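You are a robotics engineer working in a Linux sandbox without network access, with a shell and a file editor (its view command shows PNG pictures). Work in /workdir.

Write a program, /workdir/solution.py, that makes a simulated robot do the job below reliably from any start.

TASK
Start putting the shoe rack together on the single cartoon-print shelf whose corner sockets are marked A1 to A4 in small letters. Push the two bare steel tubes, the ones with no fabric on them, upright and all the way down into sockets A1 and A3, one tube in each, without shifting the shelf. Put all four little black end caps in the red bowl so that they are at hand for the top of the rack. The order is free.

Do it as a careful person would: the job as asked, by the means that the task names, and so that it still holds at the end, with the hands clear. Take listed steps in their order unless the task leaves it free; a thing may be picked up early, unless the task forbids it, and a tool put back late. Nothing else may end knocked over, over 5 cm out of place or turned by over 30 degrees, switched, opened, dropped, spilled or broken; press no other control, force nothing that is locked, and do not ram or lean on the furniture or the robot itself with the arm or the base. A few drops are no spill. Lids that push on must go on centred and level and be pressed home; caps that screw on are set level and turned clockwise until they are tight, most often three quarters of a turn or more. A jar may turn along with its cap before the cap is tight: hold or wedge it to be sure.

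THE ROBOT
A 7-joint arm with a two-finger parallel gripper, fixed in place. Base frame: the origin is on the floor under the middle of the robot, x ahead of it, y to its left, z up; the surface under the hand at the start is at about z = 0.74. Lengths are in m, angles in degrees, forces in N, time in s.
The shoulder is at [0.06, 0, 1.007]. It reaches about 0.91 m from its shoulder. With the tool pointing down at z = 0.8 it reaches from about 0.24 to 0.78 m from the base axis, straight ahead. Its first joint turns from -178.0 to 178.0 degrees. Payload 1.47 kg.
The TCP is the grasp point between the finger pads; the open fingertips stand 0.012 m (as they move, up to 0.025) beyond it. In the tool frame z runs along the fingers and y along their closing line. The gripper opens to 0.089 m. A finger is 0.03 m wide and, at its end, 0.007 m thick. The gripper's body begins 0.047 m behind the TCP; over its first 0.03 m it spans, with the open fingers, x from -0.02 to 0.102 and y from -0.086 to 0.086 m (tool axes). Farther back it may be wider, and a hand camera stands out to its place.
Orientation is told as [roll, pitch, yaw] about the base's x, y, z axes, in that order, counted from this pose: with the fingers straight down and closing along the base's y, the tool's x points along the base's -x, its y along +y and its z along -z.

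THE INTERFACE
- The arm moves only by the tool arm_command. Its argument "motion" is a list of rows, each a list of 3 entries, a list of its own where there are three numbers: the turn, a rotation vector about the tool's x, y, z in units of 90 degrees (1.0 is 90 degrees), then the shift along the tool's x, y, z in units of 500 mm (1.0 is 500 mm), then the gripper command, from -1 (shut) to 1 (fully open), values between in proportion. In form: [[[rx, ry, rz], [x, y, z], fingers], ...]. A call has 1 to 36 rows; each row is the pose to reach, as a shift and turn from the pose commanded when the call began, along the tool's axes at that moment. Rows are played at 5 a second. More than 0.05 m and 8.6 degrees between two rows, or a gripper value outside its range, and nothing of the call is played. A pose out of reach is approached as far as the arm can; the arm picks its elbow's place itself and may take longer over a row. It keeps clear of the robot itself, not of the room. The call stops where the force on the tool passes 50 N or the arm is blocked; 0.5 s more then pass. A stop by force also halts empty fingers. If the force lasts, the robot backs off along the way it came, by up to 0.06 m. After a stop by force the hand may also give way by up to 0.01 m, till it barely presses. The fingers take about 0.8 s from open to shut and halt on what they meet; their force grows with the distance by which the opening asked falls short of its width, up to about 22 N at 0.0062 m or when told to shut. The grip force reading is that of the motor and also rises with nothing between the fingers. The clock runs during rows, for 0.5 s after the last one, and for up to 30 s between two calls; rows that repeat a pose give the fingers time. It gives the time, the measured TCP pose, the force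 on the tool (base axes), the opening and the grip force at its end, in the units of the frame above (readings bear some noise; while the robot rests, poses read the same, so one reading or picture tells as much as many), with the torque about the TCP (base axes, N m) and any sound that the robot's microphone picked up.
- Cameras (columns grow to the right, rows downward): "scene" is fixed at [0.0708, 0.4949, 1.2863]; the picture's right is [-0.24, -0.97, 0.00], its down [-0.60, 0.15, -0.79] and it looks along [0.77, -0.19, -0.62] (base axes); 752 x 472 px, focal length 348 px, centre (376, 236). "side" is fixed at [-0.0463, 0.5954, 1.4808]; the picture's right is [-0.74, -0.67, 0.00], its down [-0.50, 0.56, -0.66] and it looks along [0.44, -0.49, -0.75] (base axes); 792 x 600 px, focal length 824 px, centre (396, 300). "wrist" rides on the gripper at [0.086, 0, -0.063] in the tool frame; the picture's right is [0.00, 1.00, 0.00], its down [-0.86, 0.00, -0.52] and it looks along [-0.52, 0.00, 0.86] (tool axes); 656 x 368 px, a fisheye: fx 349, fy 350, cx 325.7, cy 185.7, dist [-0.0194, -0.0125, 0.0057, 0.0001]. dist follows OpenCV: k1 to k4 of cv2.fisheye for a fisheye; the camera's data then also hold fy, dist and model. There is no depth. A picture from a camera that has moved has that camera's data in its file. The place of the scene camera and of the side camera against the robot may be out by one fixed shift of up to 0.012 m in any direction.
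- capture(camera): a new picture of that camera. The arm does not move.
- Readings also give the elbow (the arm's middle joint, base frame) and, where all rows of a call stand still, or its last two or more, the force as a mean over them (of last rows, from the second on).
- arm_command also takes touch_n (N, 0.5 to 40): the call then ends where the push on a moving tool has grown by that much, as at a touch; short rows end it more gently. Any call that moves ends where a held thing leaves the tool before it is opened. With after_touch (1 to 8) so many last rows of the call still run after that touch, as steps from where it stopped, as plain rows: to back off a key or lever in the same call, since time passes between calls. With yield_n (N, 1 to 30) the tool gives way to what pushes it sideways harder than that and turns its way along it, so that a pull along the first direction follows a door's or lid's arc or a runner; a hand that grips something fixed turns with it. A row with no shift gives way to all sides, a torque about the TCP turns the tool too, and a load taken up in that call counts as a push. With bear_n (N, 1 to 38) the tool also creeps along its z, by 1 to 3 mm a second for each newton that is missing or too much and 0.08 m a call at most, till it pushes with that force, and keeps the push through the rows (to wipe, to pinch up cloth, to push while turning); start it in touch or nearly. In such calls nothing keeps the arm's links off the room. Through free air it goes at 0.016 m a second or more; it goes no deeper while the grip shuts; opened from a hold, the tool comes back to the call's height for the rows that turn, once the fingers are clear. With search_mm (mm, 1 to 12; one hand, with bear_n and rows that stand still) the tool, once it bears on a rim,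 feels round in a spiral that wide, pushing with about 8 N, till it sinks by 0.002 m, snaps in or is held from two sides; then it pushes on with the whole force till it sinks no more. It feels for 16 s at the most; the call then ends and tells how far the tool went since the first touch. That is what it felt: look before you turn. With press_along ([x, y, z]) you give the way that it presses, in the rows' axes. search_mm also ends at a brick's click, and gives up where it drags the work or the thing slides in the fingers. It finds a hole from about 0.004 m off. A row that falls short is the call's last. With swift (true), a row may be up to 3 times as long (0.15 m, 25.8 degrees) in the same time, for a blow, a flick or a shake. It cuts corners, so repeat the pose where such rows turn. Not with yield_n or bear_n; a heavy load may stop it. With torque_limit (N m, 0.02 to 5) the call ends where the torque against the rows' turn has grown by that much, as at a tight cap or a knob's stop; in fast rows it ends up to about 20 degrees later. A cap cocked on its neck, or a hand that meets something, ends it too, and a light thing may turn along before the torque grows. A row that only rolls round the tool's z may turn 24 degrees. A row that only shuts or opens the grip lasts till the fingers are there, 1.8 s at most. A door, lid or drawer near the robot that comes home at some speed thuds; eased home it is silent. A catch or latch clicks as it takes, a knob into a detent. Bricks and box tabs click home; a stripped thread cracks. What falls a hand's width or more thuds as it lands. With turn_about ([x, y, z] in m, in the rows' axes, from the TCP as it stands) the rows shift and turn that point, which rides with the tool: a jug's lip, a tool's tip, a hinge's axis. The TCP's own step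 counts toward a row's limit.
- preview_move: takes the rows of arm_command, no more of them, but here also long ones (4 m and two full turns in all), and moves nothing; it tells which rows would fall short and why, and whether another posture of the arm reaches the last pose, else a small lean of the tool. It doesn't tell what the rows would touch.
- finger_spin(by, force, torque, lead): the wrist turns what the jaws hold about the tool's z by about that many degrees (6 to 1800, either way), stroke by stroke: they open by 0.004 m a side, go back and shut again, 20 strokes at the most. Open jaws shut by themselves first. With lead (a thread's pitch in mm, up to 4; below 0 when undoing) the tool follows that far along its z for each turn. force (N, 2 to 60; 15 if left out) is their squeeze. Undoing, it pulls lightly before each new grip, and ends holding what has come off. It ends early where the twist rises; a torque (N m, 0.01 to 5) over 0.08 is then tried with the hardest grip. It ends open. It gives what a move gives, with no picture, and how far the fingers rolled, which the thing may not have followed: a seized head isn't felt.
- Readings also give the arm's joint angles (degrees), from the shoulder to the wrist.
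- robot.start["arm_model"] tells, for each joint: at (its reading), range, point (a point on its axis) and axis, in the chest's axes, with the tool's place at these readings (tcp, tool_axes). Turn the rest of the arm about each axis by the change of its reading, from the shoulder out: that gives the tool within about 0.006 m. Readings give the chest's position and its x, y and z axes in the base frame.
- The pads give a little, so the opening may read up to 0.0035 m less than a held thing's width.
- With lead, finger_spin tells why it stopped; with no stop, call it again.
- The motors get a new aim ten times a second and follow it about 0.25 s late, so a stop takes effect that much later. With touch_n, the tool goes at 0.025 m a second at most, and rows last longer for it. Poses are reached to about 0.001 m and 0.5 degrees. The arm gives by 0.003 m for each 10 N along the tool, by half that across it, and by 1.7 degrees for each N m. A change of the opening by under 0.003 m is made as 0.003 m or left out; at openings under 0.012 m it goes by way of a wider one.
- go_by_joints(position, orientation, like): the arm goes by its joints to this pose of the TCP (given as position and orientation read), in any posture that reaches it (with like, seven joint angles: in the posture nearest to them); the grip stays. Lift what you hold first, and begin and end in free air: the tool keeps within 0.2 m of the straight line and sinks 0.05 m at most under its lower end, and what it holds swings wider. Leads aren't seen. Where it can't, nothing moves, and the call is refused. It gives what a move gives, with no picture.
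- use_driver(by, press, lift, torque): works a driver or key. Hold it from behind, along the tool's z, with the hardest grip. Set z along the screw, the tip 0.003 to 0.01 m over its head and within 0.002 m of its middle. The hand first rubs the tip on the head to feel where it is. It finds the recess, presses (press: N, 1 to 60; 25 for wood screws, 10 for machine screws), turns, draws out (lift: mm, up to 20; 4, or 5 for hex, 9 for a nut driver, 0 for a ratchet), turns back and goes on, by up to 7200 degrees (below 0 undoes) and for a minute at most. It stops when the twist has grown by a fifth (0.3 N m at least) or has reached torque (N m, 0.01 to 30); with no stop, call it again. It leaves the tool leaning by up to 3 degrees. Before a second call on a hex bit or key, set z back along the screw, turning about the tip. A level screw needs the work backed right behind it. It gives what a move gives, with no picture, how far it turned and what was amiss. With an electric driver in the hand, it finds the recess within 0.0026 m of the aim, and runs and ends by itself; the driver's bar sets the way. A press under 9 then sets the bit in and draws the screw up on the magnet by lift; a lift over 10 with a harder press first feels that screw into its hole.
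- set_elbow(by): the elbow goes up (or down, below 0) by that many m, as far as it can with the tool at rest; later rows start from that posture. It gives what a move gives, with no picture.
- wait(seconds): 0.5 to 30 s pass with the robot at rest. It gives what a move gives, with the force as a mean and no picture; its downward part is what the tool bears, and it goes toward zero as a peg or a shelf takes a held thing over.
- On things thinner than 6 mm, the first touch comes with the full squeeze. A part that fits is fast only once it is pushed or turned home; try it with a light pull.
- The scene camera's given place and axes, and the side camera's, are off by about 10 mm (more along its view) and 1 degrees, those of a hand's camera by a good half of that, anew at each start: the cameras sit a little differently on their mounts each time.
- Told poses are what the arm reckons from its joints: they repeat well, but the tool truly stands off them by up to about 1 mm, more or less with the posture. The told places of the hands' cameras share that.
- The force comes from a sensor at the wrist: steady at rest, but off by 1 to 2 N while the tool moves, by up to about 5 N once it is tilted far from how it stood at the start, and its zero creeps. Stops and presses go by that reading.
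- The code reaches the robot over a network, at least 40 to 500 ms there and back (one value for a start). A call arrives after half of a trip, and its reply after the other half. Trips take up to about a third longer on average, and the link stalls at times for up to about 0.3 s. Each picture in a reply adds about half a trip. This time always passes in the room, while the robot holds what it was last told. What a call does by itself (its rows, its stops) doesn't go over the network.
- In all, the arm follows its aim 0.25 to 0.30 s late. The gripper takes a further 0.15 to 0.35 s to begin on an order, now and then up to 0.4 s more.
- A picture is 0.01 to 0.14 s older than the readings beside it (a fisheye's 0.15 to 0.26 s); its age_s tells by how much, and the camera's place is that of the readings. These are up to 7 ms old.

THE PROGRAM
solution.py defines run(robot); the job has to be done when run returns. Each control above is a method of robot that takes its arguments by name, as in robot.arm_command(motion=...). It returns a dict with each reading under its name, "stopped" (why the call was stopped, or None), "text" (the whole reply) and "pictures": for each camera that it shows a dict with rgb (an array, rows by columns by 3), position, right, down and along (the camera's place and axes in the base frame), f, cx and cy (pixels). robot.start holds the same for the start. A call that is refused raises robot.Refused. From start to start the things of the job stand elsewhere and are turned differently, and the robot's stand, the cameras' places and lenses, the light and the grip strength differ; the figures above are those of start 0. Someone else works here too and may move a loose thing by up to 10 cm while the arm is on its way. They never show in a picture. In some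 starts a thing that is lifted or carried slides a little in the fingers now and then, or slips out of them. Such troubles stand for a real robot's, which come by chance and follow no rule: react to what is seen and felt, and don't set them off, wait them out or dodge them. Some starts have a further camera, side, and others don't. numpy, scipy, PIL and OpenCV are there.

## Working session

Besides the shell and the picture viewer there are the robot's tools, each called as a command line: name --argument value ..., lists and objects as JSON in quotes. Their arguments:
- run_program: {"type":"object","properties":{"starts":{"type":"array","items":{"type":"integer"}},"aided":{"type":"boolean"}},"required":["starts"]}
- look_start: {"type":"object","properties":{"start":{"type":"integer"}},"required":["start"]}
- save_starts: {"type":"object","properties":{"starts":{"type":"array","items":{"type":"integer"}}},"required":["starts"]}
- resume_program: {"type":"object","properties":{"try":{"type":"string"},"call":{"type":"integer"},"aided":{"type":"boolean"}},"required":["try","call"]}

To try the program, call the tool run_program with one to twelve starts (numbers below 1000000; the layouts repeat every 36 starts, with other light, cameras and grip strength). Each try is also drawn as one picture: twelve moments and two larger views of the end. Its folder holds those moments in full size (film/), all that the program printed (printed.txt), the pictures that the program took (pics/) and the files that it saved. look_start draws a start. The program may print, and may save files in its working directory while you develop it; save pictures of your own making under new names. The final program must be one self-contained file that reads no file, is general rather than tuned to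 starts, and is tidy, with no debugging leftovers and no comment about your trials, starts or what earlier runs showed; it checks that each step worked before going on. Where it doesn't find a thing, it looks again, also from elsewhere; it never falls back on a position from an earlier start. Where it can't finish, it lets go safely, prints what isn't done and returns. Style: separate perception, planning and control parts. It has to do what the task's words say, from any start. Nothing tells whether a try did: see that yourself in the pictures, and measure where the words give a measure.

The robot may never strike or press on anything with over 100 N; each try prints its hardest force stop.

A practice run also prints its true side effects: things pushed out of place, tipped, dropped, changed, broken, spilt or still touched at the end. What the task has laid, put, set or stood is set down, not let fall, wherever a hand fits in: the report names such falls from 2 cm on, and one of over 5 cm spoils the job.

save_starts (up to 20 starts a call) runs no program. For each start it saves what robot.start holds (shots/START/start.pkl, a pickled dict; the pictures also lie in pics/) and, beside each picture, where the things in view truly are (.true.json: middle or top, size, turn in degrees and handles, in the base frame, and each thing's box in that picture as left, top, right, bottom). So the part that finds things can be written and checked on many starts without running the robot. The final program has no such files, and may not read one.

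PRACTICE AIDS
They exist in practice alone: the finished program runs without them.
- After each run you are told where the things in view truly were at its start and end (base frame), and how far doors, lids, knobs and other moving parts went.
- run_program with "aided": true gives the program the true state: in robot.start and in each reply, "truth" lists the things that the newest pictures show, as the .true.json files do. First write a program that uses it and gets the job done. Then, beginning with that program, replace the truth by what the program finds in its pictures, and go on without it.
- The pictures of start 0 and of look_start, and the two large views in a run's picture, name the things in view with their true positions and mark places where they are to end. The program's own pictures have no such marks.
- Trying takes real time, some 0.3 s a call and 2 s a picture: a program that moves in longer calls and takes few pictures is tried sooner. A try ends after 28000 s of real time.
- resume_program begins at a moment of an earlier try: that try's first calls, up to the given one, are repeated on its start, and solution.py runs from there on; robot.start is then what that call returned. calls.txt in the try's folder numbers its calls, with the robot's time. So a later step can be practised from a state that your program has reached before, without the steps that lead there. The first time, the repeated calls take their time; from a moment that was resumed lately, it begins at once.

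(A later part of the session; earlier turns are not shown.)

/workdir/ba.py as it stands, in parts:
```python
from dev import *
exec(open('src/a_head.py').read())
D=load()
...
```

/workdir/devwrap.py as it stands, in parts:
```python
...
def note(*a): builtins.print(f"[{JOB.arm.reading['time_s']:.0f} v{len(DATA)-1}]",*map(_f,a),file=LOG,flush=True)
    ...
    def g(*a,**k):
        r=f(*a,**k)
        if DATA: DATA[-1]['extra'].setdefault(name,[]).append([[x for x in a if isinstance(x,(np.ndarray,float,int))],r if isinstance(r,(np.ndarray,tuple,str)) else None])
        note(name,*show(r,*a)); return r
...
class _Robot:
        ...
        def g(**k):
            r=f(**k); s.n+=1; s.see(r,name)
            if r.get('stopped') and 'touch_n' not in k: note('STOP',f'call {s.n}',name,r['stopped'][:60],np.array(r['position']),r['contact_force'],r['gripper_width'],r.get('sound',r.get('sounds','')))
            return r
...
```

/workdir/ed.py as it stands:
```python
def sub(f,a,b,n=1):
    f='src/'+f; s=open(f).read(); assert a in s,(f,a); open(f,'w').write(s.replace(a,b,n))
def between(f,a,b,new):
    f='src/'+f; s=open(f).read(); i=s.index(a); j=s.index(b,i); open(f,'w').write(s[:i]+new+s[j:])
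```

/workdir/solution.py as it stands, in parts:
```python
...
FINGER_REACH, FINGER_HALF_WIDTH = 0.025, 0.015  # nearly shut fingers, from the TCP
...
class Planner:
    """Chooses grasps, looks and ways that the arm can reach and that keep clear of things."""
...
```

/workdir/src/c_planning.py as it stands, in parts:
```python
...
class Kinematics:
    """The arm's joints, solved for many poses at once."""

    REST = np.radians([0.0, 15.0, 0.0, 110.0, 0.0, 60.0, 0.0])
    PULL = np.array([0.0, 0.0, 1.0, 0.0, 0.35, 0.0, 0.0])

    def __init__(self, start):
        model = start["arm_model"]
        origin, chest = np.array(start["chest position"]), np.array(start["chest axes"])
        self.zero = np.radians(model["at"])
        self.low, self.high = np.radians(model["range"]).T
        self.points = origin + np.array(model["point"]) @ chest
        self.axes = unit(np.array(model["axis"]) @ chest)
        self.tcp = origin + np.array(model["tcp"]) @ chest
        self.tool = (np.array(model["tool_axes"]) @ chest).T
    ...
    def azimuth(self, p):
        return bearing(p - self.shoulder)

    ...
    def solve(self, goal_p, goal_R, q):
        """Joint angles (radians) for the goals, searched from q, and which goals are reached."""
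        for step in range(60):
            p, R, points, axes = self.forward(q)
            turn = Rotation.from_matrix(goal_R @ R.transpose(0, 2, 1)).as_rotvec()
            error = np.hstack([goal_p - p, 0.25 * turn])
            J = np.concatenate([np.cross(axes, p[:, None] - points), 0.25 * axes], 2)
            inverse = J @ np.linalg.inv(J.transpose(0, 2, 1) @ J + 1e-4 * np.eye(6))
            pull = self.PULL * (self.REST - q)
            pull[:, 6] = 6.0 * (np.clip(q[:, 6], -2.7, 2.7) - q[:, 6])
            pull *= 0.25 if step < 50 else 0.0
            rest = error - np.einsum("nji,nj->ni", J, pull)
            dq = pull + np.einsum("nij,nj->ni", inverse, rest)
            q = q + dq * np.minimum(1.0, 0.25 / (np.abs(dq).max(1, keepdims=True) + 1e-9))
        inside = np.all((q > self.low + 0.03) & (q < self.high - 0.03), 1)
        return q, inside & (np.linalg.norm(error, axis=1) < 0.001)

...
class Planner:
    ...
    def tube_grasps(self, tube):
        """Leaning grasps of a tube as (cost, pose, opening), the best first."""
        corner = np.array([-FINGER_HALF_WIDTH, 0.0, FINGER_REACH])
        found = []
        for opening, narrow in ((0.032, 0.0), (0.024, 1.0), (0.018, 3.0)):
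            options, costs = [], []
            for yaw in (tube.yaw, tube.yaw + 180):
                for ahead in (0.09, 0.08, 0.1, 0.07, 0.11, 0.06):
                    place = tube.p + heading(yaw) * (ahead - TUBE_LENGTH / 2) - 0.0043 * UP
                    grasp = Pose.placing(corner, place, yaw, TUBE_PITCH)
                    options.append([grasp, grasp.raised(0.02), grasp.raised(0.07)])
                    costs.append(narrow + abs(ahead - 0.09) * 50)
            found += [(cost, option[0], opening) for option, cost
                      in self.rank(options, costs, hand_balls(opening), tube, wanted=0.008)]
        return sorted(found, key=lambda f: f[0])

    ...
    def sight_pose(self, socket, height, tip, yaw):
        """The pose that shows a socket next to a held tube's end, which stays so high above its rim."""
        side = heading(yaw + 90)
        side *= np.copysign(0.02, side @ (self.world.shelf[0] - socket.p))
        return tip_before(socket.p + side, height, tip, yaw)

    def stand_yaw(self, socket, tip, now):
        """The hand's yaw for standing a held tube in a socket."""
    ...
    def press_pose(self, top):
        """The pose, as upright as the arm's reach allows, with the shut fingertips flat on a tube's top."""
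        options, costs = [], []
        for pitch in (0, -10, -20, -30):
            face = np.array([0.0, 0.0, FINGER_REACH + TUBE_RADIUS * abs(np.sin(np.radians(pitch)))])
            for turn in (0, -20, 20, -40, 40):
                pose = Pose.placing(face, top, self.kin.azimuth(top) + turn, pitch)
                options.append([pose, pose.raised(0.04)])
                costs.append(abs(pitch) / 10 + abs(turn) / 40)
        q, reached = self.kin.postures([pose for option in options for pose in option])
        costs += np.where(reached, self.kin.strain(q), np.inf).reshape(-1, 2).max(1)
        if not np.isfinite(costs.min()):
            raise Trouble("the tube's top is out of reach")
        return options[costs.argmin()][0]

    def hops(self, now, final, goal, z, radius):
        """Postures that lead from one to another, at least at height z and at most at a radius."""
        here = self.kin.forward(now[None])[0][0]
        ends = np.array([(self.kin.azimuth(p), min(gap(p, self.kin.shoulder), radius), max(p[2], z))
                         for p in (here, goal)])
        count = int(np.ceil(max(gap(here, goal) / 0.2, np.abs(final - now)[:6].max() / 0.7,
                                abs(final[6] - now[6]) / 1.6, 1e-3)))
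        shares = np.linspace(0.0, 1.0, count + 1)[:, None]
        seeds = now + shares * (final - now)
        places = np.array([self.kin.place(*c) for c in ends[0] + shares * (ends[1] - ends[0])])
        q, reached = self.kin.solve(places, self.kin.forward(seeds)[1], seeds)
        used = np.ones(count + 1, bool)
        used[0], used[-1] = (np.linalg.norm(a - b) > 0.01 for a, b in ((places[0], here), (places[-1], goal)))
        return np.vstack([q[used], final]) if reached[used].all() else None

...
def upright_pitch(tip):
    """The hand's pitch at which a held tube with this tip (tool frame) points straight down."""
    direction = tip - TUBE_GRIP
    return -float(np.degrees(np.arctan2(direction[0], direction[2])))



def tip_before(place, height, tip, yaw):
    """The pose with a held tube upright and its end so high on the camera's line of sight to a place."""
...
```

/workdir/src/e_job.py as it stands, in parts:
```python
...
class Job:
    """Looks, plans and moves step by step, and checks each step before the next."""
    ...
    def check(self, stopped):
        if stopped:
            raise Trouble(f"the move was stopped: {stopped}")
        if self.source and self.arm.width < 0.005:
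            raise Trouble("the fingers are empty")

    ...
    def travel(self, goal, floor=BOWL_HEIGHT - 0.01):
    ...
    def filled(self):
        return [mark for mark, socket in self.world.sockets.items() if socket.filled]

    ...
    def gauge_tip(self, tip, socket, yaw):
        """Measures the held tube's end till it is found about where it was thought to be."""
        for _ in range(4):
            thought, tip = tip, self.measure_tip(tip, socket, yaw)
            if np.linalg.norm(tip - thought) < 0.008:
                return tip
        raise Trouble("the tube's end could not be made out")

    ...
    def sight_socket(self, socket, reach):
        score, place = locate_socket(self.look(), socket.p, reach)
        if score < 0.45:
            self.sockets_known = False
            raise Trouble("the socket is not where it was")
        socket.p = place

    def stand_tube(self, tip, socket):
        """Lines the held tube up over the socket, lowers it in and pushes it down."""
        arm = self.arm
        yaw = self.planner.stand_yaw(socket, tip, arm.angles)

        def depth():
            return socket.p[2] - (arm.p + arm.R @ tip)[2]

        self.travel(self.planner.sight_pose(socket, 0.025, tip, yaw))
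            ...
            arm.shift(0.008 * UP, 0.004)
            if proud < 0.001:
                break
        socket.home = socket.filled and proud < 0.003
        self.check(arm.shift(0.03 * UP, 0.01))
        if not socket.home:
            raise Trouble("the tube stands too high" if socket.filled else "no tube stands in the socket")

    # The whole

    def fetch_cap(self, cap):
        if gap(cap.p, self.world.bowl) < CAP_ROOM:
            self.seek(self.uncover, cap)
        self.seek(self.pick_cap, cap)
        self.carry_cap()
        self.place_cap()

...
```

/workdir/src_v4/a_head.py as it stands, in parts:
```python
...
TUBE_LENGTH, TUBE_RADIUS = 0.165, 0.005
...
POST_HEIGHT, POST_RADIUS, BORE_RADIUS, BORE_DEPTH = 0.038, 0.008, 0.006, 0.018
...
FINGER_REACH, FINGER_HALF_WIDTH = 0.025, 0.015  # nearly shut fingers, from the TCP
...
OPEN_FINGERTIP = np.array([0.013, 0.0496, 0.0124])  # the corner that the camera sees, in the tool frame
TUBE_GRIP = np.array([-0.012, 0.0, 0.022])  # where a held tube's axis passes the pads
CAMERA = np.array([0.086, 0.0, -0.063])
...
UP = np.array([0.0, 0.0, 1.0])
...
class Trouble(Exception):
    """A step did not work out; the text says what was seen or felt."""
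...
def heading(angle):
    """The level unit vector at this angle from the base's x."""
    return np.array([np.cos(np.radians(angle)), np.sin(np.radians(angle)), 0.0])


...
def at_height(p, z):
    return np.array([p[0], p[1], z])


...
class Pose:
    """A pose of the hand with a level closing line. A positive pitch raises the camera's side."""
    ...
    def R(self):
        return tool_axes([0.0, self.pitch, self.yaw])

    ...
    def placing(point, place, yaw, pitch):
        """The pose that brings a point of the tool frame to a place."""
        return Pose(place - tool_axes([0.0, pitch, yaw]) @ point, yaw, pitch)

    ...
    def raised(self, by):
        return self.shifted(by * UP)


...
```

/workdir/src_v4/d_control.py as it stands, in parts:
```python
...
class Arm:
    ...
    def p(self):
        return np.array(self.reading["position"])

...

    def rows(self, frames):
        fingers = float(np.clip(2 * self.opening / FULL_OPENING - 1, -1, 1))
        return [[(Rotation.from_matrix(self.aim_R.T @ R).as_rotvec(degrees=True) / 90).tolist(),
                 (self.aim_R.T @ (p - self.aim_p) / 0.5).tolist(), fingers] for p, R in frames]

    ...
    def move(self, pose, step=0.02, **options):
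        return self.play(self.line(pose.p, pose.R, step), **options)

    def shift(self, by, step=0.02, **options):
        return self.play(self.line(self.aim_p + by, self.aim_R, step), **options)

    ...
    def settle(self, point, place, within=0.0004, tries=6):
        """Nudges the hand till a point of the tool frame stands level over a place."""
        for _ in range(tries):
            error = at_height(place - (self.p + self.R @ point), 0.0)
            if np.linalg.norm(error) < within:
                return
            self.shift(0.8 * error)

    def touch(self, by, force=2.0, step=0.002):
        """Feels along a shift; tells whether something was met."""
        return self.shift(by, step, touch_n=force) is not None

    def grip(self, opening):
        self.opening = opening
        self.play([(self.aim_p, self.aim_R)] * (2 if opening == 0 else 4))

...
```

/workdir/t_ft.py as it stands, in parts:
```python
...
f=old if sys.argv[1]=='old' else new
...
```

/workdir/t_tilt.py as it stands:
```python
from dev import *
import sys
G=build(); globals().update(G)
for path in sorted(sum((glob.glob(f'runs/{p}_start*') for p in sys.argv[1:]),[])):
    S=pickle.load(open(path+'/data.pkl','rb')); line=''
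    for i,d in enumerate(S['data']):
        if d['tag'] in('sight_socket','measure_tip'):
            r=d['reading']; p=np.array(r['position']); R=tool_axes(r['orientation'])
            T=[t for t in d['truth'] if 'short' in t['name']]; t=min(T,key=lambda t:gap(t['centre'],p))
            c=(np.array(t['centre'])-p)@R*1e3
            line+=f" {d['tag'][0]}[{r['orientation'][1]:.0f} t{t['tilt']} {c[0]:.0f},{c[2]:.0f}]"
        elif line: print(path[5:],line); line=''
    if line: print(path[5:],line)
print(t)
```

```bash
cd /workdir; python3 - <<'E'
from ed import *
sub('c_planning.py','''    PULL = np.array([0.0, 0.0, 1.0, 0.0, 0.35, 0.0, 0.0])
''','''    PULL = np.array([0.0, 0.0, 1.0, 0.0, 0.35, 0.0, 0.0])
    ROLL = np.radians(155.0)  # up to here the last joint is well clear of its stops
''')
sub('c_planning.py','np.clip(q[:, 6], -2.7, 2.7)','np.clip(q[:, 6], -self.ROLL, self.ROLL)')
sub('c_planning.py','''        seeds = now + shares * (final - now)
''','''        seeds = now + shares * (final - now)
        seeds[:, 6] = np.clip(seeds[:, 6], -self.kin.ROLL, self.kin.ROLL)
''')
sub('c_planning.py','(0.09, 0.08, 0.1, 0.07, 0.11, 0.06)','(0.09, 0.08, 0.1, 0.07, 0.11)')
sub('c_planning.py','''        for pitch in (0, -10, -20, -30):
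            face = np.array([0.0, 0.0, FINGER_REACH + TUBE_RADIUS * abs(np.sin(np.radians(pitch)))])
            for turn in (0, -20, 20, -40, 40):
                pose = Pose.placing(face, top, self.kin.azimuth(top) + turn, pitch)
''','''        for pitch in (0, -10, -20, -30):
            for turn in (0, -20, 20, -40, 40):
                pose = Pose.placing(np.array([0.0, 0.0, FINGER_REACH]), top, self.kin.azimuth(top) + turn, pitch)
''')
sub('c_planning.py','''direction[2])))



def tip_before''','''direction[2])))


def tip_before''')
s=open('src/c_planning.py').read().rstrip('\n')+'\n\n'; open('src/c_planning.py','w').write(s)
sub('a_head.py','TUBE_GRIP = np.array([-0.012, 0.0, 0.022])','TUBE_GRIP = np.array([-0.013, 0.0, 0.023])')
between('e_job.py','    def stand_tube(self','    # The whole','''    def depth(self, tip, socket):
        """How far the held tube's end is below the socket's rim."""
        return socket.p[2] - self.arm.point(tip)[2]

    def push_down(self, tip, socket):
        """Pushes the held tube down, rocking it about its end if it jams; tells whether it sits fast."""
        arm, upright = self.arm, self.arm.pose
        arm.touch((self.depth(tip, socket) - BORE_DEPTH) * UP, 12.0)
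        firm = arm.touch(-0.012 * UP, max(12.0 - arm.force[2], 2.0)) or arm.force[2] > 4.0
        for lean in (-3, 3, -6, 6):
            if firm and self.depth(tip, socket) < BORE_DEPTH - 0.003:
                arm.move(Pose.placing(tip, arm.point(tip), upright.yaw, upright.pitch + lean), 0.002)
                firm = arm.touch(-0.018 * UP, 12.0) or arm.force[2] > 4.0
        return firm and self.depth(tip, socket) > 0.01

    def stand_tube(self, tip, socket):
        """Lines the held tube up over the socket, lowers it in and pushes it down."""
        arm = self.arm
        yaw = self.planner.stand_yaw(socket, tip, arm.angles)
        self.travel(self.planner.sight_pose(socket, 0.025, tip, yaw))
        self.sight_socket(socket, 0.025)
        for nudge in (0.0, 0.0, 0.002, -0.002, 0.004, -0.004):
            tip = self.gauge_tip(tip, socket, yaw)
            self.check(arm.move(self.planner.sight_pose(socket, 0.011, tip, yaw), 0.01))
            self.sight_socket(socket, 0.008)
            aim = socket.p + nudge * heading(yaw)
            self.check(arm.shift(aim + 0.003 * UP - arm.point(tip), 0.004))
            arm.settle(tip, aim)
            on_rim = arm.touch(-0.008 * UP, step=0.001) and self.depth(tip, socket) < 0.0035
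            self.check(None)
            if not on_rim and self.push_down(tip, socket):
                break
            self.check(arm.shift(at_height((0, 0), self.depth(tip, socket) + 0.02 + arm.p[2] - arm.aim_p[2]), 0.005))
        else:
            raise Trouble("the tube did not go into the socket")
        socket.p = at_height(arm.point(TUBE_GRIP), socket.p[2])
        self.source, socket.filled = None, True
        arm.grip(0.032)
        self.check(arm.shift(-0.07 * arm.R[:, 2], 0.01))
        self.check(arm.shift(0.06 * UP))

    def press_home(self, socket):
        """Presses on a standing tube's top with shut fingers, and feels that it is all the way down."""
        arm = self.arm
        home = self.planner.press_pose(socket.p + (TUBE_LENGTH - BORE_DEPTH) * UP)
        arm.grip(0)
        self.travel(home.raised(0.035))
        self.check(arm.move(home.raised(0.014), 0.01))
        socket.filled = arm.touch(-0.022 * UP)
        for force in (18.0, 26.0):
            if socket.filled and not socket.home:
                arm.touch(-0.032 * UP, force, 0.001)
                arm.move(arm.pose.raised(0.008), 0.004)
                socket.home = arm.touch(-0.014 * UP) and arm.p[2] - home.p[2] < 0.001
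        self.check(arm.move(home.raised(0.04), 0.01))
        if not socket.home:
            raise Trouble("the tube stands too high" if socket.filled else "no tube stands in the socket")

''')
sub('d_control.py','''    def rows(self, frames):''','''    def point(self, point):
        """Where a point of the tool frame is."""
        return self.p + self.R @ point

    def rows(self, frames):''')
sub('d_control.py','place - (self.p + self.R @ point)','place - self.point(point)')
E
python3 t_way.py | head -32
```

```text
[('short steel tu', [0.583, 0.407, 0.842]), ('socket marked ', [0.619, -0.014, 0.76]), ('socket marked ', [0.583, 0.407, 0.76]), ('end cap', [0.306, 0.437, 0.748]), ('plastic bowl', [0.42, -0.05, 0.764]), ('B-marked shoe ', [0.886, -0.165, 0.835]), ('C-marked shoe ', [0.884, -0.15, 0.797]), ('A-marked shoe ', [0.715, 0.206, 0.759]), ('empty fabric p', [0.7, -0.458, 0.744]), ('D-marked shoe ', [0.886, -0.165, 0.759]), ('side panel tub', [0.606, 0.674, 0.746]), ('side panel', [0.675, 0.637, 0.741])]
[ -16.    19.4   28.2  122.2   -5.2   85.8 -172. ]
0.06 330 [551.2  48.2 852.1] [ 12.5   5.8  -1.3 139.  -93.3  27.7 -54.4] [ True] [22.8  4. ]
   0.0 [(np.float64(-8.0), 23, 48), (np.float64(-8.0), 23, 48), (np.float64(-9.1), 27, 64)]
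   0.08 [(np.float64(-8.0), 23, 48), (np.float64(-8.0), 23, 48), (np.float64(-9.1), 27, 64)]
   0.11 [(np.float64(-1.1), 41, 64), (np.float64(-1.1), 41, 64), (np.float64(-2.6), 45, 80)]
   0.14 [(np.float64(4.0), 79, 80), (np.float64(4.0), 79, 80), (np.float64(4.0), 79, 80)]
   0.18 [(np.float64(4.0), 79, 80), (np.float64(4.0), 79, 80), (np.float64(4.0), 79, 80)]
   0.22 [(np.float64(4.0), 79, 80), (np.float64(4.0), 79, 80), (np.float64(4.0), 79, 80)]
   0.27 [(np.float64(4.0), 79, 80), (np.float64(4.0), 79, 80), (np.float64(4.0), 79, 80)]
   0.33 [(np.float64(4.0), 79, 80), (np.float64(4.0), 79, 80), (np.float64(4.0), 79, 80)]
0.07 320 [571.2  52.3 862.1] [ 18.1   9.3  -3.  132.9 -78.5  35.8 -58.4] [ True] [22.8  4. ]
   0.0 [(np.float64(-4.3), 10, 32), (np.float64(-4.3), 10, 32), (np.float64(-10.2), 19, 48)]
   0.08 [(np.float64(-4.3), 10, 32), (np.float64(-4.3), 10, 32), (np.float64(-10.2), 19, 48)]
   0.11 [(np.float64(4.0), 47, 48), (np.float64(4.0), 47, 48), (np.float64(-3.4), 37, 64)]
   0.14 [(np.float64(4.0), 63, 64), (np.float64(4.0), 63, 64), (np.float64(4.0), 63, 64)]
   0.18 [(np.float64(4.0), 63, 64), (np.float64(4.0), 63, 64), (np.float64(4.0), 63, 64)]
   0.22 [(np.float64(4.0), 63, 64), (np.float64(4.0), 63, 64), (np.float64(4.0), 63, 64)]
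   0.27 [(np.float64(4.0), 63, 64), (np.float64(4.0), 63, 64), (np.float64(4.0), 63, 64)]
   0.33 [(np.float64(4.0), 63, 64), (np.float64(4.0), 63, 64), (np.float64(4.0), 63, 64)]
0.09 320 [581.4  43.7 882.1] [ 16.3   7.7  -2.7 131.7 -75.7  35.7 -63.4] [ True] [22.8  4. ]
   0.0 [(np.float64(-7.5), 11, 32), (np.float64(-7.5), 11, 32), (np.float64(-14.8), 20, 48)]
   0.08 [(np.float64(-7.5), 11, 32), (np.float64(-7.5), 11, 32), (np.float64(-14.8), 20, 48)]
   0.11 [(np.float64(-2.9), 34, 48), (np.float64(-2.9), 34, 48), (np.float64(-8.7), 37, 64)]
   0.14 [(np.float64(4.0), 47, 48), (np.float64(4.0), 47, 48), (np.float64(1.0), 39, 64)]
   0.18 [(np.float64(4.0), 63, 64), (np.float64(4.0), 63, 64), (np.float64(4.0), 63, 64)]
   0.22 [(np.float64(4.0), 63, 64), (np.float64(4.0), 63, 64), (np.float64(4.0), 63, 64)]
   0.27 [(np.float64(4.0), 63, 64), (np.float64(4.0), 63, 64), (np.float64(4.0), 63, 64)]
   0.33 [(np.float64(4.0), 63, 64), (np.float64(4.0), 63, 64), (np.float64(4.0), 63, 64)]
[-175. -116. -175.   -3. -175.  -95. -175.] [175. 118. 175. 181. 175. 178. 175.] Pose(p=array([0.4, 0.1, 0.8]), yaw=9.1, pitch=45.0)
[[   6.7    8.8    4.3  117.6    0.9   98.7 -161.1]
 [  24.3    4.9   -0.7  121.4  -29.4   75.3 -120.8]
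```

```bash
cd /workdir; python3 - <<'E'
from ed import *
sub('e_job.py','''            self.check(arm.shift(at_height((0, 0), self.depth(tip, socket) + 0.02 + arm.p[2] - arm.aim_p[2]), 0.005))
''','''            self.check(arm.move(arm.pose.raised(self.depth(tip, socket) + 0.02), 0.005))
''')
sub('e_job.py','''        self.source, socket.filled = None, True
        arm.grip(0.032)
''','''        self.source, socket.filled = None, True
        arm.move(arm.pose)
        arm.grip(0.032)
''')
E
cat >> devwrap.py <<'E'
_pd=Job.push_down
def _p(self,tip,socket):
    r=_pd(self,tip,socket); note('PUSH',r,'depth',f'{self.depth(tip,socket)*1e3:.1f}','pitch',self.arm.pose.pitch); return r
Job.push_down=_p
_pp=Planner.press_pose
def _q(self,top):
    r=_pp(self,top); note('HOME',r.p[2],r.pitch); return r
Planner.press_pose=_q
E
cat > scen_lean.py <<'E'

_tg=Planner.tube_grasps
def _g(self,tube):
    want=AHEADS[len([s for s in self.world.sockets.values() if s.filled])]
    found=_tg(self,tube)
    def ahead(g): return (g.p+g.R@np.array([-FINGER_HALF_WIDTH,0,FINGER_REACH])-tube.p)@heading(g.yaw)+TUBE_LENGTH/2
    found=sorted(found,key=lambda f:(abs(ahead(f[1])-want)>.004,f[0])); note('AHEAD',ahead(found[0][1])); return found
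Planner.tube_grasps=_g
AHEADS=(.09,.07)
_up=upright_pitch
def upright_pitch(tip): return _up(tip)+(4.5,-4.5)[len(JOB.filled())]
Job.likely_caps=lambda self:[] 
Job.peek_round_bowl=lambda self:[]
_step=Job.step
Job.step=lambda self: True if len(self.filled())==2 and all(s.home for s in self.world.sockets.values()) else _step(self)
E
./mk.sh; cat scen_lean.py >> solution.py
```

```text
(no output)
```

run_program --starts '[90,181,147,152]' --aided true

```text
start 90: the program ran to its end; ended at 318 s after 198 calls; force stops 0; side effects: none; picture: runs/038_start90/film.png
truly, at the start (base frame, m): short steel tube middle [0.509, 0.244, 0.745], turned -95.0 degrees; socket marked A1 top [0.62, -0.016, 0.76], turned 5.0 degrees; short steel tube middle [0.367, 0.062, 0.745], turned 8.0 degrees; socket marked A3 top [0.583, 0.406, 0.76], turned 5.0 degrees; end cap middle [0.398, 0.385, 0.748], turned -107.0 degrees; plastic bowl middle [0.42, -0.05, 0.764], turned -90.0 degrees; end cap middle [0.268, 0.374, 0.748], turned -20.0 degrees; end cap middle [0.471, 0.489, 0.748], turned 83.0 degrees; end cap middle [0.306, 0.437, 0.748], turned -35.0 degrees
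truly, at the end (base frame, m): short steel tube middle [0.616, -0.007, 0.842], turned 10.0 degrees; socket marked A1 top [0.615, -0.007, 0.76], turned 4.0 degrees; short steel tube middle [0.589, 0.415, 0.842], turned -92.0 degrees; socket marked A3 top [0.589, 0.415, 0.76], turned 4.0 degrees; end cap middle [0.398, 0.385, 0.748], turned -107.0 degrees; plastic bowl middle [0.42, -0.05, 0.764], turned -90.0 degrees; end cap middle [0.268, 0.374, 0.748], turned -20.0 degrees; end cap middle [0.471, 0.489, 0.748], turned 83.0 degrees; end cap middle [0.306, 0.437, 0.748], turned -35.0 degrees; A-marked shoe rack shelf middle [0.715, 0.211, 0.759], turned 4.0 degrees; B-marked shoe rack shelf middle [0.886, -0.165, 0.835], turned -82.0 degrees; C-marked shoe rack shelf middle [0.884, -0.15, 0.797], turned -82.0 degrees; D-marked shoe rack shelf middle [0.886, -0.165, 0.759], turned -82.0 degrees
Done: the tubes stand in A1 and A3 and the caps are in the bowl.

start 181: the program ran to its end; ended at 438 s after 233 calls; force stops 0; side effects: none; picture: runs/038_start181/film.png
truly, at the start (base frame, m): short steel tube middle [0.375, 0.34, 0.745], turned 55.0 degrees; socket marked A1 top [0.626, 0.392, 0.76], turned 50.0 degrees; short steel tube middle [0.346, 0.174, 0.745], turned 133.0 degrees; socket marked A3 top [0.302, 0.664, 0.76], turned 50.0 degrees; end cap middle [0.261, 0.471, 0.748], turned 133.0 degrees; plastic bowl middle [0.63, 0.195, 0.764], turned -180.0 degrees; end cap middle [0.234, 0.36, 0.748], turned -106.0 degrees; end cap middle [0.315, 0.569, 0.748], turned 113.0 degrees; end cap middle [0.216, 0.488, 0.748], turned -48.0 degrees; A-marked shoe rack shelf middle [0.537, 0.615, 0.759], turned 50.0 degrees
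truly, at the end (base frame, m): short steel tube middle [0.627, 0.395, 0.842], turned 118.0 degrees; socket marked A1 top [0.627, 0.395, 0.76], turned 49.0 degrees; short steel tube middle [0.31, 0.674, 0.842], turned 50.0 degrees; socket marked A3 top [0.31, 0.674, 0.76], turned 49.0 degrees; end cap middle [0.261, 0.471, 0.748], turned 133.0 degrees; plastic bowl middle [0.63, 0.195, 0.764], turned -180.0 degrees; end cap middle [0.234, 0.36, 0.748], turned -106.0 degrees; end cap middle [0.315, 0.569, 0.748], turned 113.0 degrees; end cap middle [0.216, 0.488, 0.748], turned -48.0 degrees; A-marked shoe rack shelf middle [0.544, 0.62, 0.759], turned 49.0 degrees; side panel tube middle [0.131, 0.806, 0.745], turned -40.0 degrees; side panel tube middle [0.158, 0.862, 0.747], turned -51.0 degrees; side panel tube middle [0.177, 0.879, 0.747], turned -62.0 degrees; side panel tube middle [0.125, 0.837, 0.746], turned -44.0 degrees; side panel middle [0.203, 0.892, 0.741], its own corners [[0.088, 0.85, 0.741], [0.182, 0.772, 0.741], [0.318, 0.934, 0.745], [0.224, 1.012, 0.745]], 100% lying open; side panel middle [0.276, 0.93, 0.747], its own corners [[0.155, 0.937, 0.743], [0.211, 0.828, 0.743], [0.398, 0.921, 0.75], [0.343, 1.031, 0.75]], 100% lying open
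Looking again, as the tube stands too high.
Done: the tubes stand in A1 and A3 and the caps are in the bowl.

start 147: the program ran to its end; ended at 287 s after 182 calls; force stops 0; side effects: none; picture: runs/038_start147/film.png
truly, at the start (base frame, m): short steel tube middle [0.35, 0.382, 0.745], turned 90.0 degrees; socket marked A1 top [0.57, 0.034, 0.76], turned 5.0 degrees; short steel tube middle [0.278, 0.307, 0.745], turned 81.0 degrees; socket marked A3 top [0.533, 0.456, 0.76], turned 5.0 degrees; end cap middle [0.443, 0.379, 0.748], turned -128.0 degrees; plastic bowl middle [0.423, -0.015, 0.764], turned 79.0 degrees; end cap middle [0.319, 0.38, 0.748], turned 128.0 degrees; end cap middle [0.45, 0.522, 0.748], turned 46.0 degrees; end cap middle [0.317, 0.491, 0.748], turned -104.0 degrees
truly, at the end (base frame, m): short steel tube middle [0.571, 0.035, 0.843], turned 18.0 degrees; socket marked A1 top [0.57, 0.035, 0.76], turned 5.0 degrees; short steel tube middle [0.531, 0.457, 0.842], turned 50.0 degrees; socket marked A3 top [0.531, 0.456, 0.76], turned 5.0 degrees; end cap middle [0.443, 0.379, 0.748], turned -128.0 degrees; plastic bowl middle [0.423, -0.015, 0.764], turned 79.0 degrees; end cap middle [0.319, 0.38, 0.748], turned 128.0 degrees; end cap middle [0.45, 0.522, 0.748], turned 46.0 degrees; end cap middle [0.317, 0.491, 0.748], turned -104.0 degrees; A-marked shoe rack shelf middle [0.664, 0.256, 0.759], turned 5.0 degrees; side panel tube middle [0.512, 0.677, 0.745], turned -85.0 degrees; side panel tube middle [0.572, 0.697, 0.747], turned -96.0 degrees; side panel tube middle [0.597, 0.696, 0.747], turned -108.0 degrees; side panel tube middle [0.531, 0.703, 0.746], turned -89.0 degrees; side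 panel middle [0.625, 0.687, 0.741], its own corners [[0.514, 0.738, 0.741], [0.525, 0.617, 0.741], [0.735, 0.635, 0.745], [0.725, 0.757, 0.745]], 100% lying open; side panel middle [0.703, 0.661, 0.747], its own corners [[0.622, 0.752, 0.743], [0.585, 0.636, 0.743], [0.783, 0.57, 0.75], [0.822, 0.686, 0.75]], 100% lying open
Done: the tubes stand in A1 and A3 and the caps are in the bowl.

start 152: the program ran to its end; ended at 314 s after 185 calls; force stops 0; side effects: none; picture: runs/038_start152/film.png
truly, at the start (base frame, m): short steel tube middle [0.482, 0.312, 0.745], turned -160.0 degrees; socket marked A1 top [0.62, 0.084, 0.76], turned 5.0 degrees; short steel tube middle [0.327, 0.217, 0.745], turned 8.0 degrees; socket marked A3 top [0.583, 0.506, 0.76], turned 5.0 degrees; end cap middle [0.407, 0.391, 0.748], turned 147.0 degrees; plastic bowl middle [0.454, -0.048, 0.764], turned 168.0 degrees; end cap middle [0.323, 0.279, 0.748], turned -66.0 degrees; end cap middle [0.415, 0.485, 0.748], turned 176.0 degrees; end cap middle [0.356, 0.462, 0.748], turned -102.0 degrees
truly, at the end (base frame, m): short steel tube middle [0.616, 0.09, 0.842], turned 27.0 degrees; socket marked A1 top [0.615, 0.089, 0.76], turned 4.0 degrees; short steel tube middle [0.587, 0.511, 0.842], turned 85.0 degrees; socket marked A3 top [0.587, 0.511, 0.76], turned 4.0 degrees; end cap middle [0.407, 0.391, 0.748], turned 147.0 degrees; plastic bowl middle [0.454, -0.048, 0.764], turned 168.0 degrees; end cap middle [0.323, 0.279, 0.748], turned -66.0 degrees; end cap middle [0.415, 0.485, 0.748], turned 176.0 degrees; end cap middle [0.356, 0.462, 0.748], turned -102.0 degrees; A-marked shoe rack shelf middle [0.715, 0.308, 0.759], turned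 4.0 degrees; B-marked shoe rack shelf middle [0.886, -0.065, 0.835], turned -82.0 degrees; C-marked shoe rack shelf middle [0.884, -0.05, 0.797], turned -82.0 degrees; D-marked shoe rack shelf middle [0.886, -0.065, 0.759], turned -82.0 degrees
Done: the tubes stand in A1 and A3 and the caps are in the bowl.
```

```bash
cd /workdir; for r in runs/038_start*; do echo == $r; grep -E "PUSH|HOME|touch|MOVED|PRINT|AHEAD|locate_socket" $r/log.txt | awk '/AHEAD/{p=1} p' | cut -c1-140; done | head -150
```

```text
== runs/038_start147
[108 v13] AHEAD 0.1100
[124 v15] touch 2.0000 True from 0.7811 to 0.7681 F [-0.1, 0.0, 1.6] w 0.0319
[137 v16] locate_socket 0.8728 [2.4 4.2 0. ] err [3.1 2.4]
[152 v19] touch 2.0000 True from 0.9109 to 0.8973 F [-0.1, -0.7, 1.0] w 0.0101
[157 v21] locate_socket 0.8901 [-0.6 -0.3  0. ] err [2.5 2.1]
[162 v21] touch 2.0000 False from 0.9012 to 0.8933 F [-0.1, -0.7, 0.4] w 0.0101
[164 v21] touch 12.0000 False from 0.8933 to 0.8861 F [0.3, 0.2, 9.0] w 0.0101
[165 v21] touch 3.0000 True from 0.8861 to 0.8853 F [0.2, -0.7, 0.7] w 0.0101
[169 v21] touch 12.0000 True from 0.8848 to 0.8812 F [-1.4, -1.1, 2.7] w 0.0101
[169 v21] PUSH True depth 15.6 pitch -42.7000
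[169 v21] MOVED short ste [574.  35. 845.] call 109 arm_command [557.7  21.7 881.3]
[175 v21] HOME 0.9500 0
[183 v21] touch 2.0000 True from 0.9639 to 0.9520 F [-0.2, 0.0, 0.5] w 0.0000
[183 v21] MOVED short ste [575.  35. 843.] call 117 arm_command [581.6  37.7 949.9]
[188 v21] touch 18.0000 True from 0.9520 to 0.9499 F [-0.8, 0.3, 1.7] w 0.0000
[188 v21] MOVED short ste [573.  35. 843.] call 118 arm_command [581.9  37.7 957.1]
[191 v21] touch 2.0000 True from 0.9571 to 0.9501 F [-0.1, -0.4, 0.8] w 0.0000
[192 v21] AHEAD 0.0700
[208 v23] touch 2.0000 True from 0.7814 to 0.7682 F [0.1, 0.1, 1.3] w 0.0319
[221 v24] locate_socket 0.6264 [5.7 2.1 0. ] err [6.  0.7]
[236 v27] touch 2.0000 True from 0.8668 to 0.8531 F [-0.4, -0.8, 1.5] w 0.0101
[241 v29] locate_socket 0.7409 [-1.5  0.   0. ] err [4.5 0.7]
[251 v29] touch 2.0000 False from 0.8586 to 0.8508 F [-0.5, -0.9, 0.7] w 0.0101
[253 v29] touch 12.0000 False from 0.8508 to 0.8406 F [-0.3, -1.5, 5.1] w 0.0101
[255 v29] touch 6.9000 True from 0.8406 to 0.8368 F [-0.4, -1.2, 1.3] w 0.0101
[255 v29] PUSH True depth 18.2 pitch -47.5000
[255 v29] MOVED short ste [571.  35. 843.] call 167 arm_command [505.9 456.3 837. ]
[256 v29] MOVED short ste [531. 457. 842.] call 168 arm_command [506.9 456.5 837.2]
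[262 v29] HOME 0.9500 0
[277 v29] touch 2.0000 True from 0.9648 to 0.9492 F [-0.1, -0.3, 0.7] w 0.0000
[282 v29] touch 18.0000 True from 0.9492 to 0.9492 F [-0.4, -0.4, 1.3] w 0.0000
[285 v29] touch 2.0000 True from 0.9567 to 0.9493 F [0.1, -0.2, 0.3] w 0.0000
[287 v29] PRINT Done: the tubes stand in A1 and A3 and the caps are in the bowl.
== runs/038_start152
[108 v13] AHEAD 0.0900
[129 v15] touch 2.0000 True from 0.7810 to 0.7681 F [-0.2, -0.2, -0.3] w 0.0324
[143 v16] locate_socket 0.8411 [0.9 0.6 0. ] err [ 1.4 -0.7]
[159 v19] touch 2.0000 True from 0.8902 to 0.8762 F [0.6, 0.1, -0.4] w 0.0100
[165 v21] locate_socket 0.8440 [-0.3  0.3  0. ] err [ 1.1 -0.4]
[169 v21] touch 2.0000 False from 0.8806 to 0.8719 F [0.2, 0.2, -1.4] w 0.0100
[172 v21] touch 12.0000 False from 0.8719 to 0.8652 F [0.1, -0.6, 4.8] w 0.0100
[174 v21] touch 7.2000 True from 0.8652 to 0.8635 F [0.5, 0.3, -1.6] w 0.0100
[177 v21] touch 12.0000 True from 0.8630 to 0.8622 F [-0.2, -0.4, -0.3] w 0.0100
[177 v21] MOVED A-marked  [719. 305. 759.] call 108 arm_command [576.2 508.9 864.6]
[181 v21] touch 12.0000 True from 0.8646 to 0.8636 F [0.3, 0.0, -0.9] w 0.0100
[187 v21] touch 12.0000 True from 0.8603 to 0.8555 F [0.8, 0.3, -0.4] w 0.0100
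[187 v21] PUSH True depth 18.9 pitch -46.0000
[187 v21] MOVED A-marked  [717. 306. 759.] call 112 arm_command [561.7 508.5 856. ]
[188 v21] MOVED short ste [586. 508. 842.] call 113 arm_command [561.8 508.6 856. ]
[193 v21] HOME 0.9485 -20
[207 v21] touch 2.0000 True from 0.9628 to 0.9482 F [0.0, -0.9, -0.1] w 0.0000
[212 v21] touch 18.0000 True from 0.9482 to 0.9483 F [0.0, -0.9, 0.7] w 0.0000
[215 v21] touch 2.0000 True from 0.9555 to 0.9483 F [-0.3, -0.7, 0.0] w 0.0000
[217 v21] AHEAD 0.0700
[238 v23] touch 2.0000 True from 0.7809 to 0.7680 F [-0.3, 0.3, 1.9] w 0.0320
[250 v24] locate_socket 0.6302 [1.2 0.6 0. ] err [ 2.8 -1.6]
[265 v27] touch 2.0000 True from 0.8668 to 0.8524 F [0.7, 1.0, -0.4] w 0.0100
[271 v29] locate_socket 0.7226 [-1.2  1.2  0. ] err [ 1.6 -0.4]
[278 v29] touch 2.0000 False from 0.8562 to 0.8487 F [0.7, 0.9, -0.9] w 0.0100
[278 v29] MOVED short ste [587. 510. 842.] call 168 arm_command [597.5 106.  839.2]
[280 v29] touch 12.0000 False from 0.8487 to 0.8392 F [-0.3, 0.2, 6.6] w 0.0100
[280 v29] MOVED A-marked  [715. 308. 759.] call 169 arm_command [597.5 105.8 835.8]
[282 v29] touch 5.4000 True from 0.8392 to 0.8358 F [1.0, 0.7, -0.2] w 0.0100
[282 v29] PUSH True depth 17.3 pitch -49.6000
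[282 v29] MOVED short ste [587. 512. 842.] call 170 arm_command [596.3 105.7 835.8]
[283 v29] MOVED short ste [615.  90. 843.] call 171 arm_command [596.3 105.7 835.8]
[289 v29] HOME 0.9500 0
[304 v29] touch 2.0000 True from 0.9638 to 0.9497 F [0.1, 0.0, -0.1] w 0.0000
[309 v29] touch 18.0000 True from 0.9497 to 0.9489 F [-0.2, 0.2, 0.4] w 0.0000
[312 v29] touch 2.0000 True from 0.9563 to 0.9491 F [-0.1, -0.1, -0.1] w 0.0000
[314 v29] PRINT Done: the tubes stand in A1 and A3 and the caps are in the bowl.
== runs/038_start181
[97 v11] AHEAD 0.0900
[122 v13] touch 2.0000 True from 0.7807 to 0.7680 F [0.2, 0.0, 2.1] w 0.0316
[137 v14] locate_socket 0.8749 [-0.9  0.   0. ] err [-0.3 -0.1]
[154 v17] touch 2.0000 True from 0.8906 to 0.8757 F [1.2, 0.1, -0.4] w 0.0099
[160 v19] locate_socket 0.8895 [1.2 0.3 0. ] err [0.9 0.2]
[172 v19] touch 2.0000 False from 0.8786 to 0.8708 F [0.9, 0.1, -0.5] w 0.0099
[174 v19] touch 12.0000 False from 0.8708 to 0.8643 F [1.6, 0.3, 6.0] w 0.0099
[176 v19] touch 6.0000 True from 0.8643 to 0.8620 F [1.1, -0.3, -0.7] w 0.0099
[180 v19] touch 12.0000 True from 0.8615 to 0.8605 F [0.9, -0.1, -0.6] w 0.0099
[180 v19] MOVED A-marked  [543. 617. 759.] call 105 arm_command [296.5 661.9 863. ]
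[185 v19] touch 12.0000 True from 0.8630 to 0.8614 F [0.6, -0.3, -0.4] w 0.0099
[185 v19] PUSH True depth 15.4 pitch -37.9000
[186 v19] MOVED short ste [315. 672. 847.] call 108 arm_command [297.1 662.  861.5]
[192 v19] HOME 0.9496 -10
[201 v19] touch 2.0000 True from 0.9646 to 0.9529 F [0.1, -0.1, 0.3] w 0.0000
[201 v19] MOVED short ste [315. 674. 846.] call 116 arm_command [317.1 674.9 951.4]
[207 v19] touch 18.0000 True from 0.9529 to 0.9514 F [0.0, -0.3, 1.2] w 0.0000
[207 v19] MOVED short ste [313. 672. 847.] call 117 arm_command [317.4 675.2 958.1]
[210 v19] touch 2.0000 True from 0.9581 to 0.9536 F [0.1, -0.4, 0.7] w 0.0000
[218 v19] touch 26.0000 True from 0.9536 to 0.9515 F [-0.2, -0.4, 2.6] w 0.0000
[218 v19] MOVED short ste [313. 674. 845.] call 120 arm_command [319.5 680.4 957.4]
[218 v19] MOVED A-marked  [545. 618. 759.] call 120 arm_command [319.5 680.4 957.4]
[221 v19] touch 2.0000 True from 0.9574 to 0.9536 F [0.3, -0.2, 0.5] w 0.0000
[223 v19] PRINT Looking again, as the tube stands too high.
[302 v28] AHEAD 0.0700
[326 v30] touch 2.0000 True from 0.7809 to 0.7680 F [-0.4, 0.2, 2.1] w 0.0320
[340 v31] locate_socket 0.6448 [3.  1.2 0. ] err [0.5 0.2]
[359 v34] touch 2.0000 True from 0.8655 to 0.8506 F [1.1, 0.1, 1.1] w 0.0099
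[365 v36] locate_socket 0.6740 [0.  0.3 0. ] err [0.5 0.5]
[372 v36] touch 2.0000 False from 0.8544 to 0.8465 F [0.8, -0.1, 0.2] w 0.0099
[374 v36] touch 12.0000 False from 0.8465 to 0.8386 F [0.5, -0.9, 7.4] w 0.0099
[374 v36] MOVED short ste [311. 675. 845.] call 206 arm_command [600.8 395.2 835.2]
[374 v36] MOVED A-marked  [544. 620. 759.] call 206 arm_command [600.8 395.2 835.2]
[376 v36] touch 4.6000 True from 0.8386 to 0.8352 F [1.0, -0.3, 0.1] w 0.0099
[376 v36] PUSH True depth 15.2 pitch -51.0000
[378 v36] MOVED short ste [626. 395. 845.] call 208 arm_command [601.1 395.3 835.1]
[384 v36] HOME 0.9496 -10
[400 v36] touch 2.0000 True from 0.9636 to 0.9516 F [0.1, 0.0, 0.6] w 0.0000
[400 v36] MOVED short ste [627. 396. 842.] call 219 arm_command [625.5 392.8 948.8]
[406 v36] touch 18.0000 True from 0.9516 to 0.9488 F [0.5, -0.4, 1.4] w 0.0000
[409 v36] touch 2.0000 True from 0.9563 to 0.9489 F [0.3, -0.1, 0.5] w 0.0000
[411 v36] HOME 0.9496 -10
[427 v36] touch 2.0000 True from 0.9642 to 0.9521 F [0.2, 0.0, 0.8] w 0.0000
[427 v36] MOVED short ste [310. 675. 842.] call 230 arm_command [316.2 674.4 949.8]
[433 v36] touch 18.0000 True from 0.9521 to 0.9498 F [-0.1, -0.3, 1.8] w 0.0000
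[436 v36] touch 2.0000 True from 0.9563 to 0.9500 F [0.1, 0.1, 0.5] w 0.0000
[438 v36] PRINT Done: the tubes stand in A1 and A3 and the caps are in the bowl.
== runs/038_start90
[108 v13] AHEAD 0.0900
[123 v15] touch 2.0000 True from 0.7814 to 0.7670 F [-0.4, 0.1, 0.8] w 0.0316
[139 v16] locate_socket 0.8702 [-1.5 -0.9  0. ] err [-1.2 -1.2]
[153 v19] touch 2.0000 True from 0.8926 to 0.8786 F [0.3, -0.3, 0.3] w 0.0100
[159 v21] locate_socket 0.9029 [0.3 0.  0. ] err [-0.9 -1.2]
[169 v21] touch 2.0000 False from 0.8812 to 0.8730 F [0.0, -0.2, -0.2] w 0.0100
[171 v21] touch 12.0000 False from 0.8730 to 0.8667 F [-0.2, -1.0, 6.7] w 0.0100
[173 v21] touch 5.3000 True from 0.8667 to 0.8652 F [-0.5, -0.7, 0.4] w 0.0100
[173 v21] MOVED A-marked  [715. 207. 759.] call 112 arm_command [565.3 413.6 864.8]
[176 v21] touch 12.0000 True from 0.8648 to 0.8631 F [0.2, -0.4, 0.3] w 0.0100
[176 v21] MOVED A-marked  [718. 206. 759.] call 114 arm_command [576.  412.7 865.5]
[180 v21] touch 12.0000 True from 0.8655 to 0.8648 F [-0.6, 0.3, 0.8] w 0.0100
[185 v21] touch 12.0000 True from 0.8612 to 0.8571 F [-0.4, -0.6, 0.1] w 0.0100
[185 v21] PUSH True depth 19.2 pitch -47.5000
[185 v21] MOVED A-marked  [717. 208. 759.] call 118 arm_command [564.1 414.8 857.1]
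[186 v21] MOVED short ste [588. 411. 842.] call 119 arm_command [564.1 414.7 857.1]
[191 v21] HOME 0.9500 0
[204 v21] touch 2.0000 True from 0.9639 to 0.9481 F [-0.1, -0.2, 0.9] w 0.0000
[209 v21] touch 18.0000 True from 0.9481 to 0.9480 F [-0.1, -0.5, 0.7] w 0.0000
[212 v21] touch 2.0000 True from 0.9553 to 0.9481 F [0.0, -0.2, 0.9] w 0.0000
[214 v21] AHEAD 0.0700
[234 v23] touch 2.0000 True from 0.7811 to 0.7680 F [-0.3, 0.2, 0.7] w 0.0240
[245 v24] locate_socket 0.6703 [-4.2  5.1  0. ] err [-1.4  0.7]
[260 v27] touch 2.0000 True from 0.8680 to 0.8514 F [-0.4, -0.1, 0.6] w 0.0100
[266 v29] locate_socket 0.6605 [-0.6  1.2  0. ] err [-2.   1.9]
[276 v29] touch 2.0000 False from 0.8520 to 0.8447 F [-0.6, 0.1, -0.1] w 0.0100
[279 v29] touch 12.0000 True from 0.8447 to 0.8384 F [-0.2, 0.5, 1.1] w 0.0100
[280 v29] touch 10.9000 True from 0.8384 to 0.8383 F [0.2, 0.4, 0.9] w 0.0100
[283 v29] touch 12.0000 True from 0.8371 to 0.8363 F [-0.8, 0.1, 0.6] w 0.0100
```

```bash
cd /workdir; tail -16 runs/038_start90/log.txt | cut -c1-150; python3 t_tilt.py 038 | cut -c1-200
```

```text
[266 v29] locate_socket 0.6605 [-0.6  1.2  0. ] err [-2.   1.9]
[276 v29] touch 2.0000 False from 0.8520 to 0.8447 F [-0.6, 0.1, -0.1] w 0.0100
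[279 v29] touch 12.0000 True from 0.8447 to 0.8384 F [-0.2, 0.5, 1.1] w 0.0100
[280 v29] touch 10.9000 True from 0.8384 to 0.8383 F [0.2, 0.4, 0.9] w 0.0100
[283 v29] touch 12.0000 True from 0.8371 to 0.8363 F [-0.8, 0.1, 0.6] w 0.0100
[285 v29] MOVED short ste [588. 415. 842.] call 182 arm_command [598.8  11.8 833.1]
[285 v29] MOVED A-marked  [716. 211. 759.] call 182 arm_command [598.8  11.8 833.1]
[287 v29] touch 12.0000 True from 0.8396 to 0.8331 F [-0.3, -0.3, -0.7] w 0.0100
[287 v29] PUSH True depth 18.0 pitch -51.3000
[288 v29] MOVED short ste [615.  -7. 843.] call 184 arm_command [598.2  12.4 833.5]
[294 v29] HOME 0.9500 0
[309 v29] touch 2.0000 True from 0.9640 to 0.9485 F [-0.1, -0.4, 0.8] w 0.0000
[313 v29] touch 18.0000 True from 0.9485 to 0.9481 F [-0.7, -0.6, 2.0] w 0.0000
[316 v29] touch 2.0000 True from 0.9560 to 0.9482 F [-0.3, -0.5, 0.8] w 0.0000
[318 v29] PRINT Done: the tubes stand in A1 and A3 and the caps are in the bowl.
[318 v29] cpu 39.7818
038_start147  s[-41 t86 8,43] m[-41 t86 8,43] m[-41 t86 7,42] m[-41 t86 8,43] m[-41 t86 9,42] s[-40 t84 8,42]
038_start147  s[-51 t96 -20,14] m[-51 t96 -20,14] m[-51 t96 -21,14] m[-51 t96 -21,14] m[-51 t96 -20,14] s[-47 t92 -21,14]
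038_start152  s[-42 t87 -7,28] m[-42 t87 -7,28] m[-42 t86 -7,28] m[-42 t86 -7,28] m[-42 t86 -6,27] s[-40 t85 -7,28]
038_start152  s[-51 t95 -20,12] m[-51 t95 -21,13] m[-51 t95 -21,13] m[-51 t95 -20,12] m[-51 t95 -20,13] s[-49 t94 -20,13]
038_start181  s[-42 t87 -8,27] m[-42 t87 -7,27] m[-42 t87 -7,26] m[-42 t87 -7,26] m[-42 t87 -7,27] s[-41 t86 -7,27]
038_start181  s[-51 t96 -22,11] m[-51 t96 -21,12] m[-51 t96 -22,12] m[-51 t96 -22,12] m[-51 t96 -22,12] s[-50 t95 -22,12]
038_start90  s[-42 t87 -6,29] m[-42 t87 -5,29] m[-42 t87 -5,29] m[-42 t87 -5,29] m[-42 t87 -5,29] s[-41 t86 -5,29]
038_start90  s[-51 t96 -22,13] m[-51 t96 -22,12] m[-51 t96 -22,13] m[-51 t96 -22,13] m[-51 t96 -22,13] s[-54 t100 -22,13]
{'name': 'short steel tube', 'centre': [0.602, 0.038, 0.871], 'size': [0.165, 0.01, 0.01], 'yaw': 134.0, 'tilt': 100, 'foot_top_z': [0.789, 0.953]}
```

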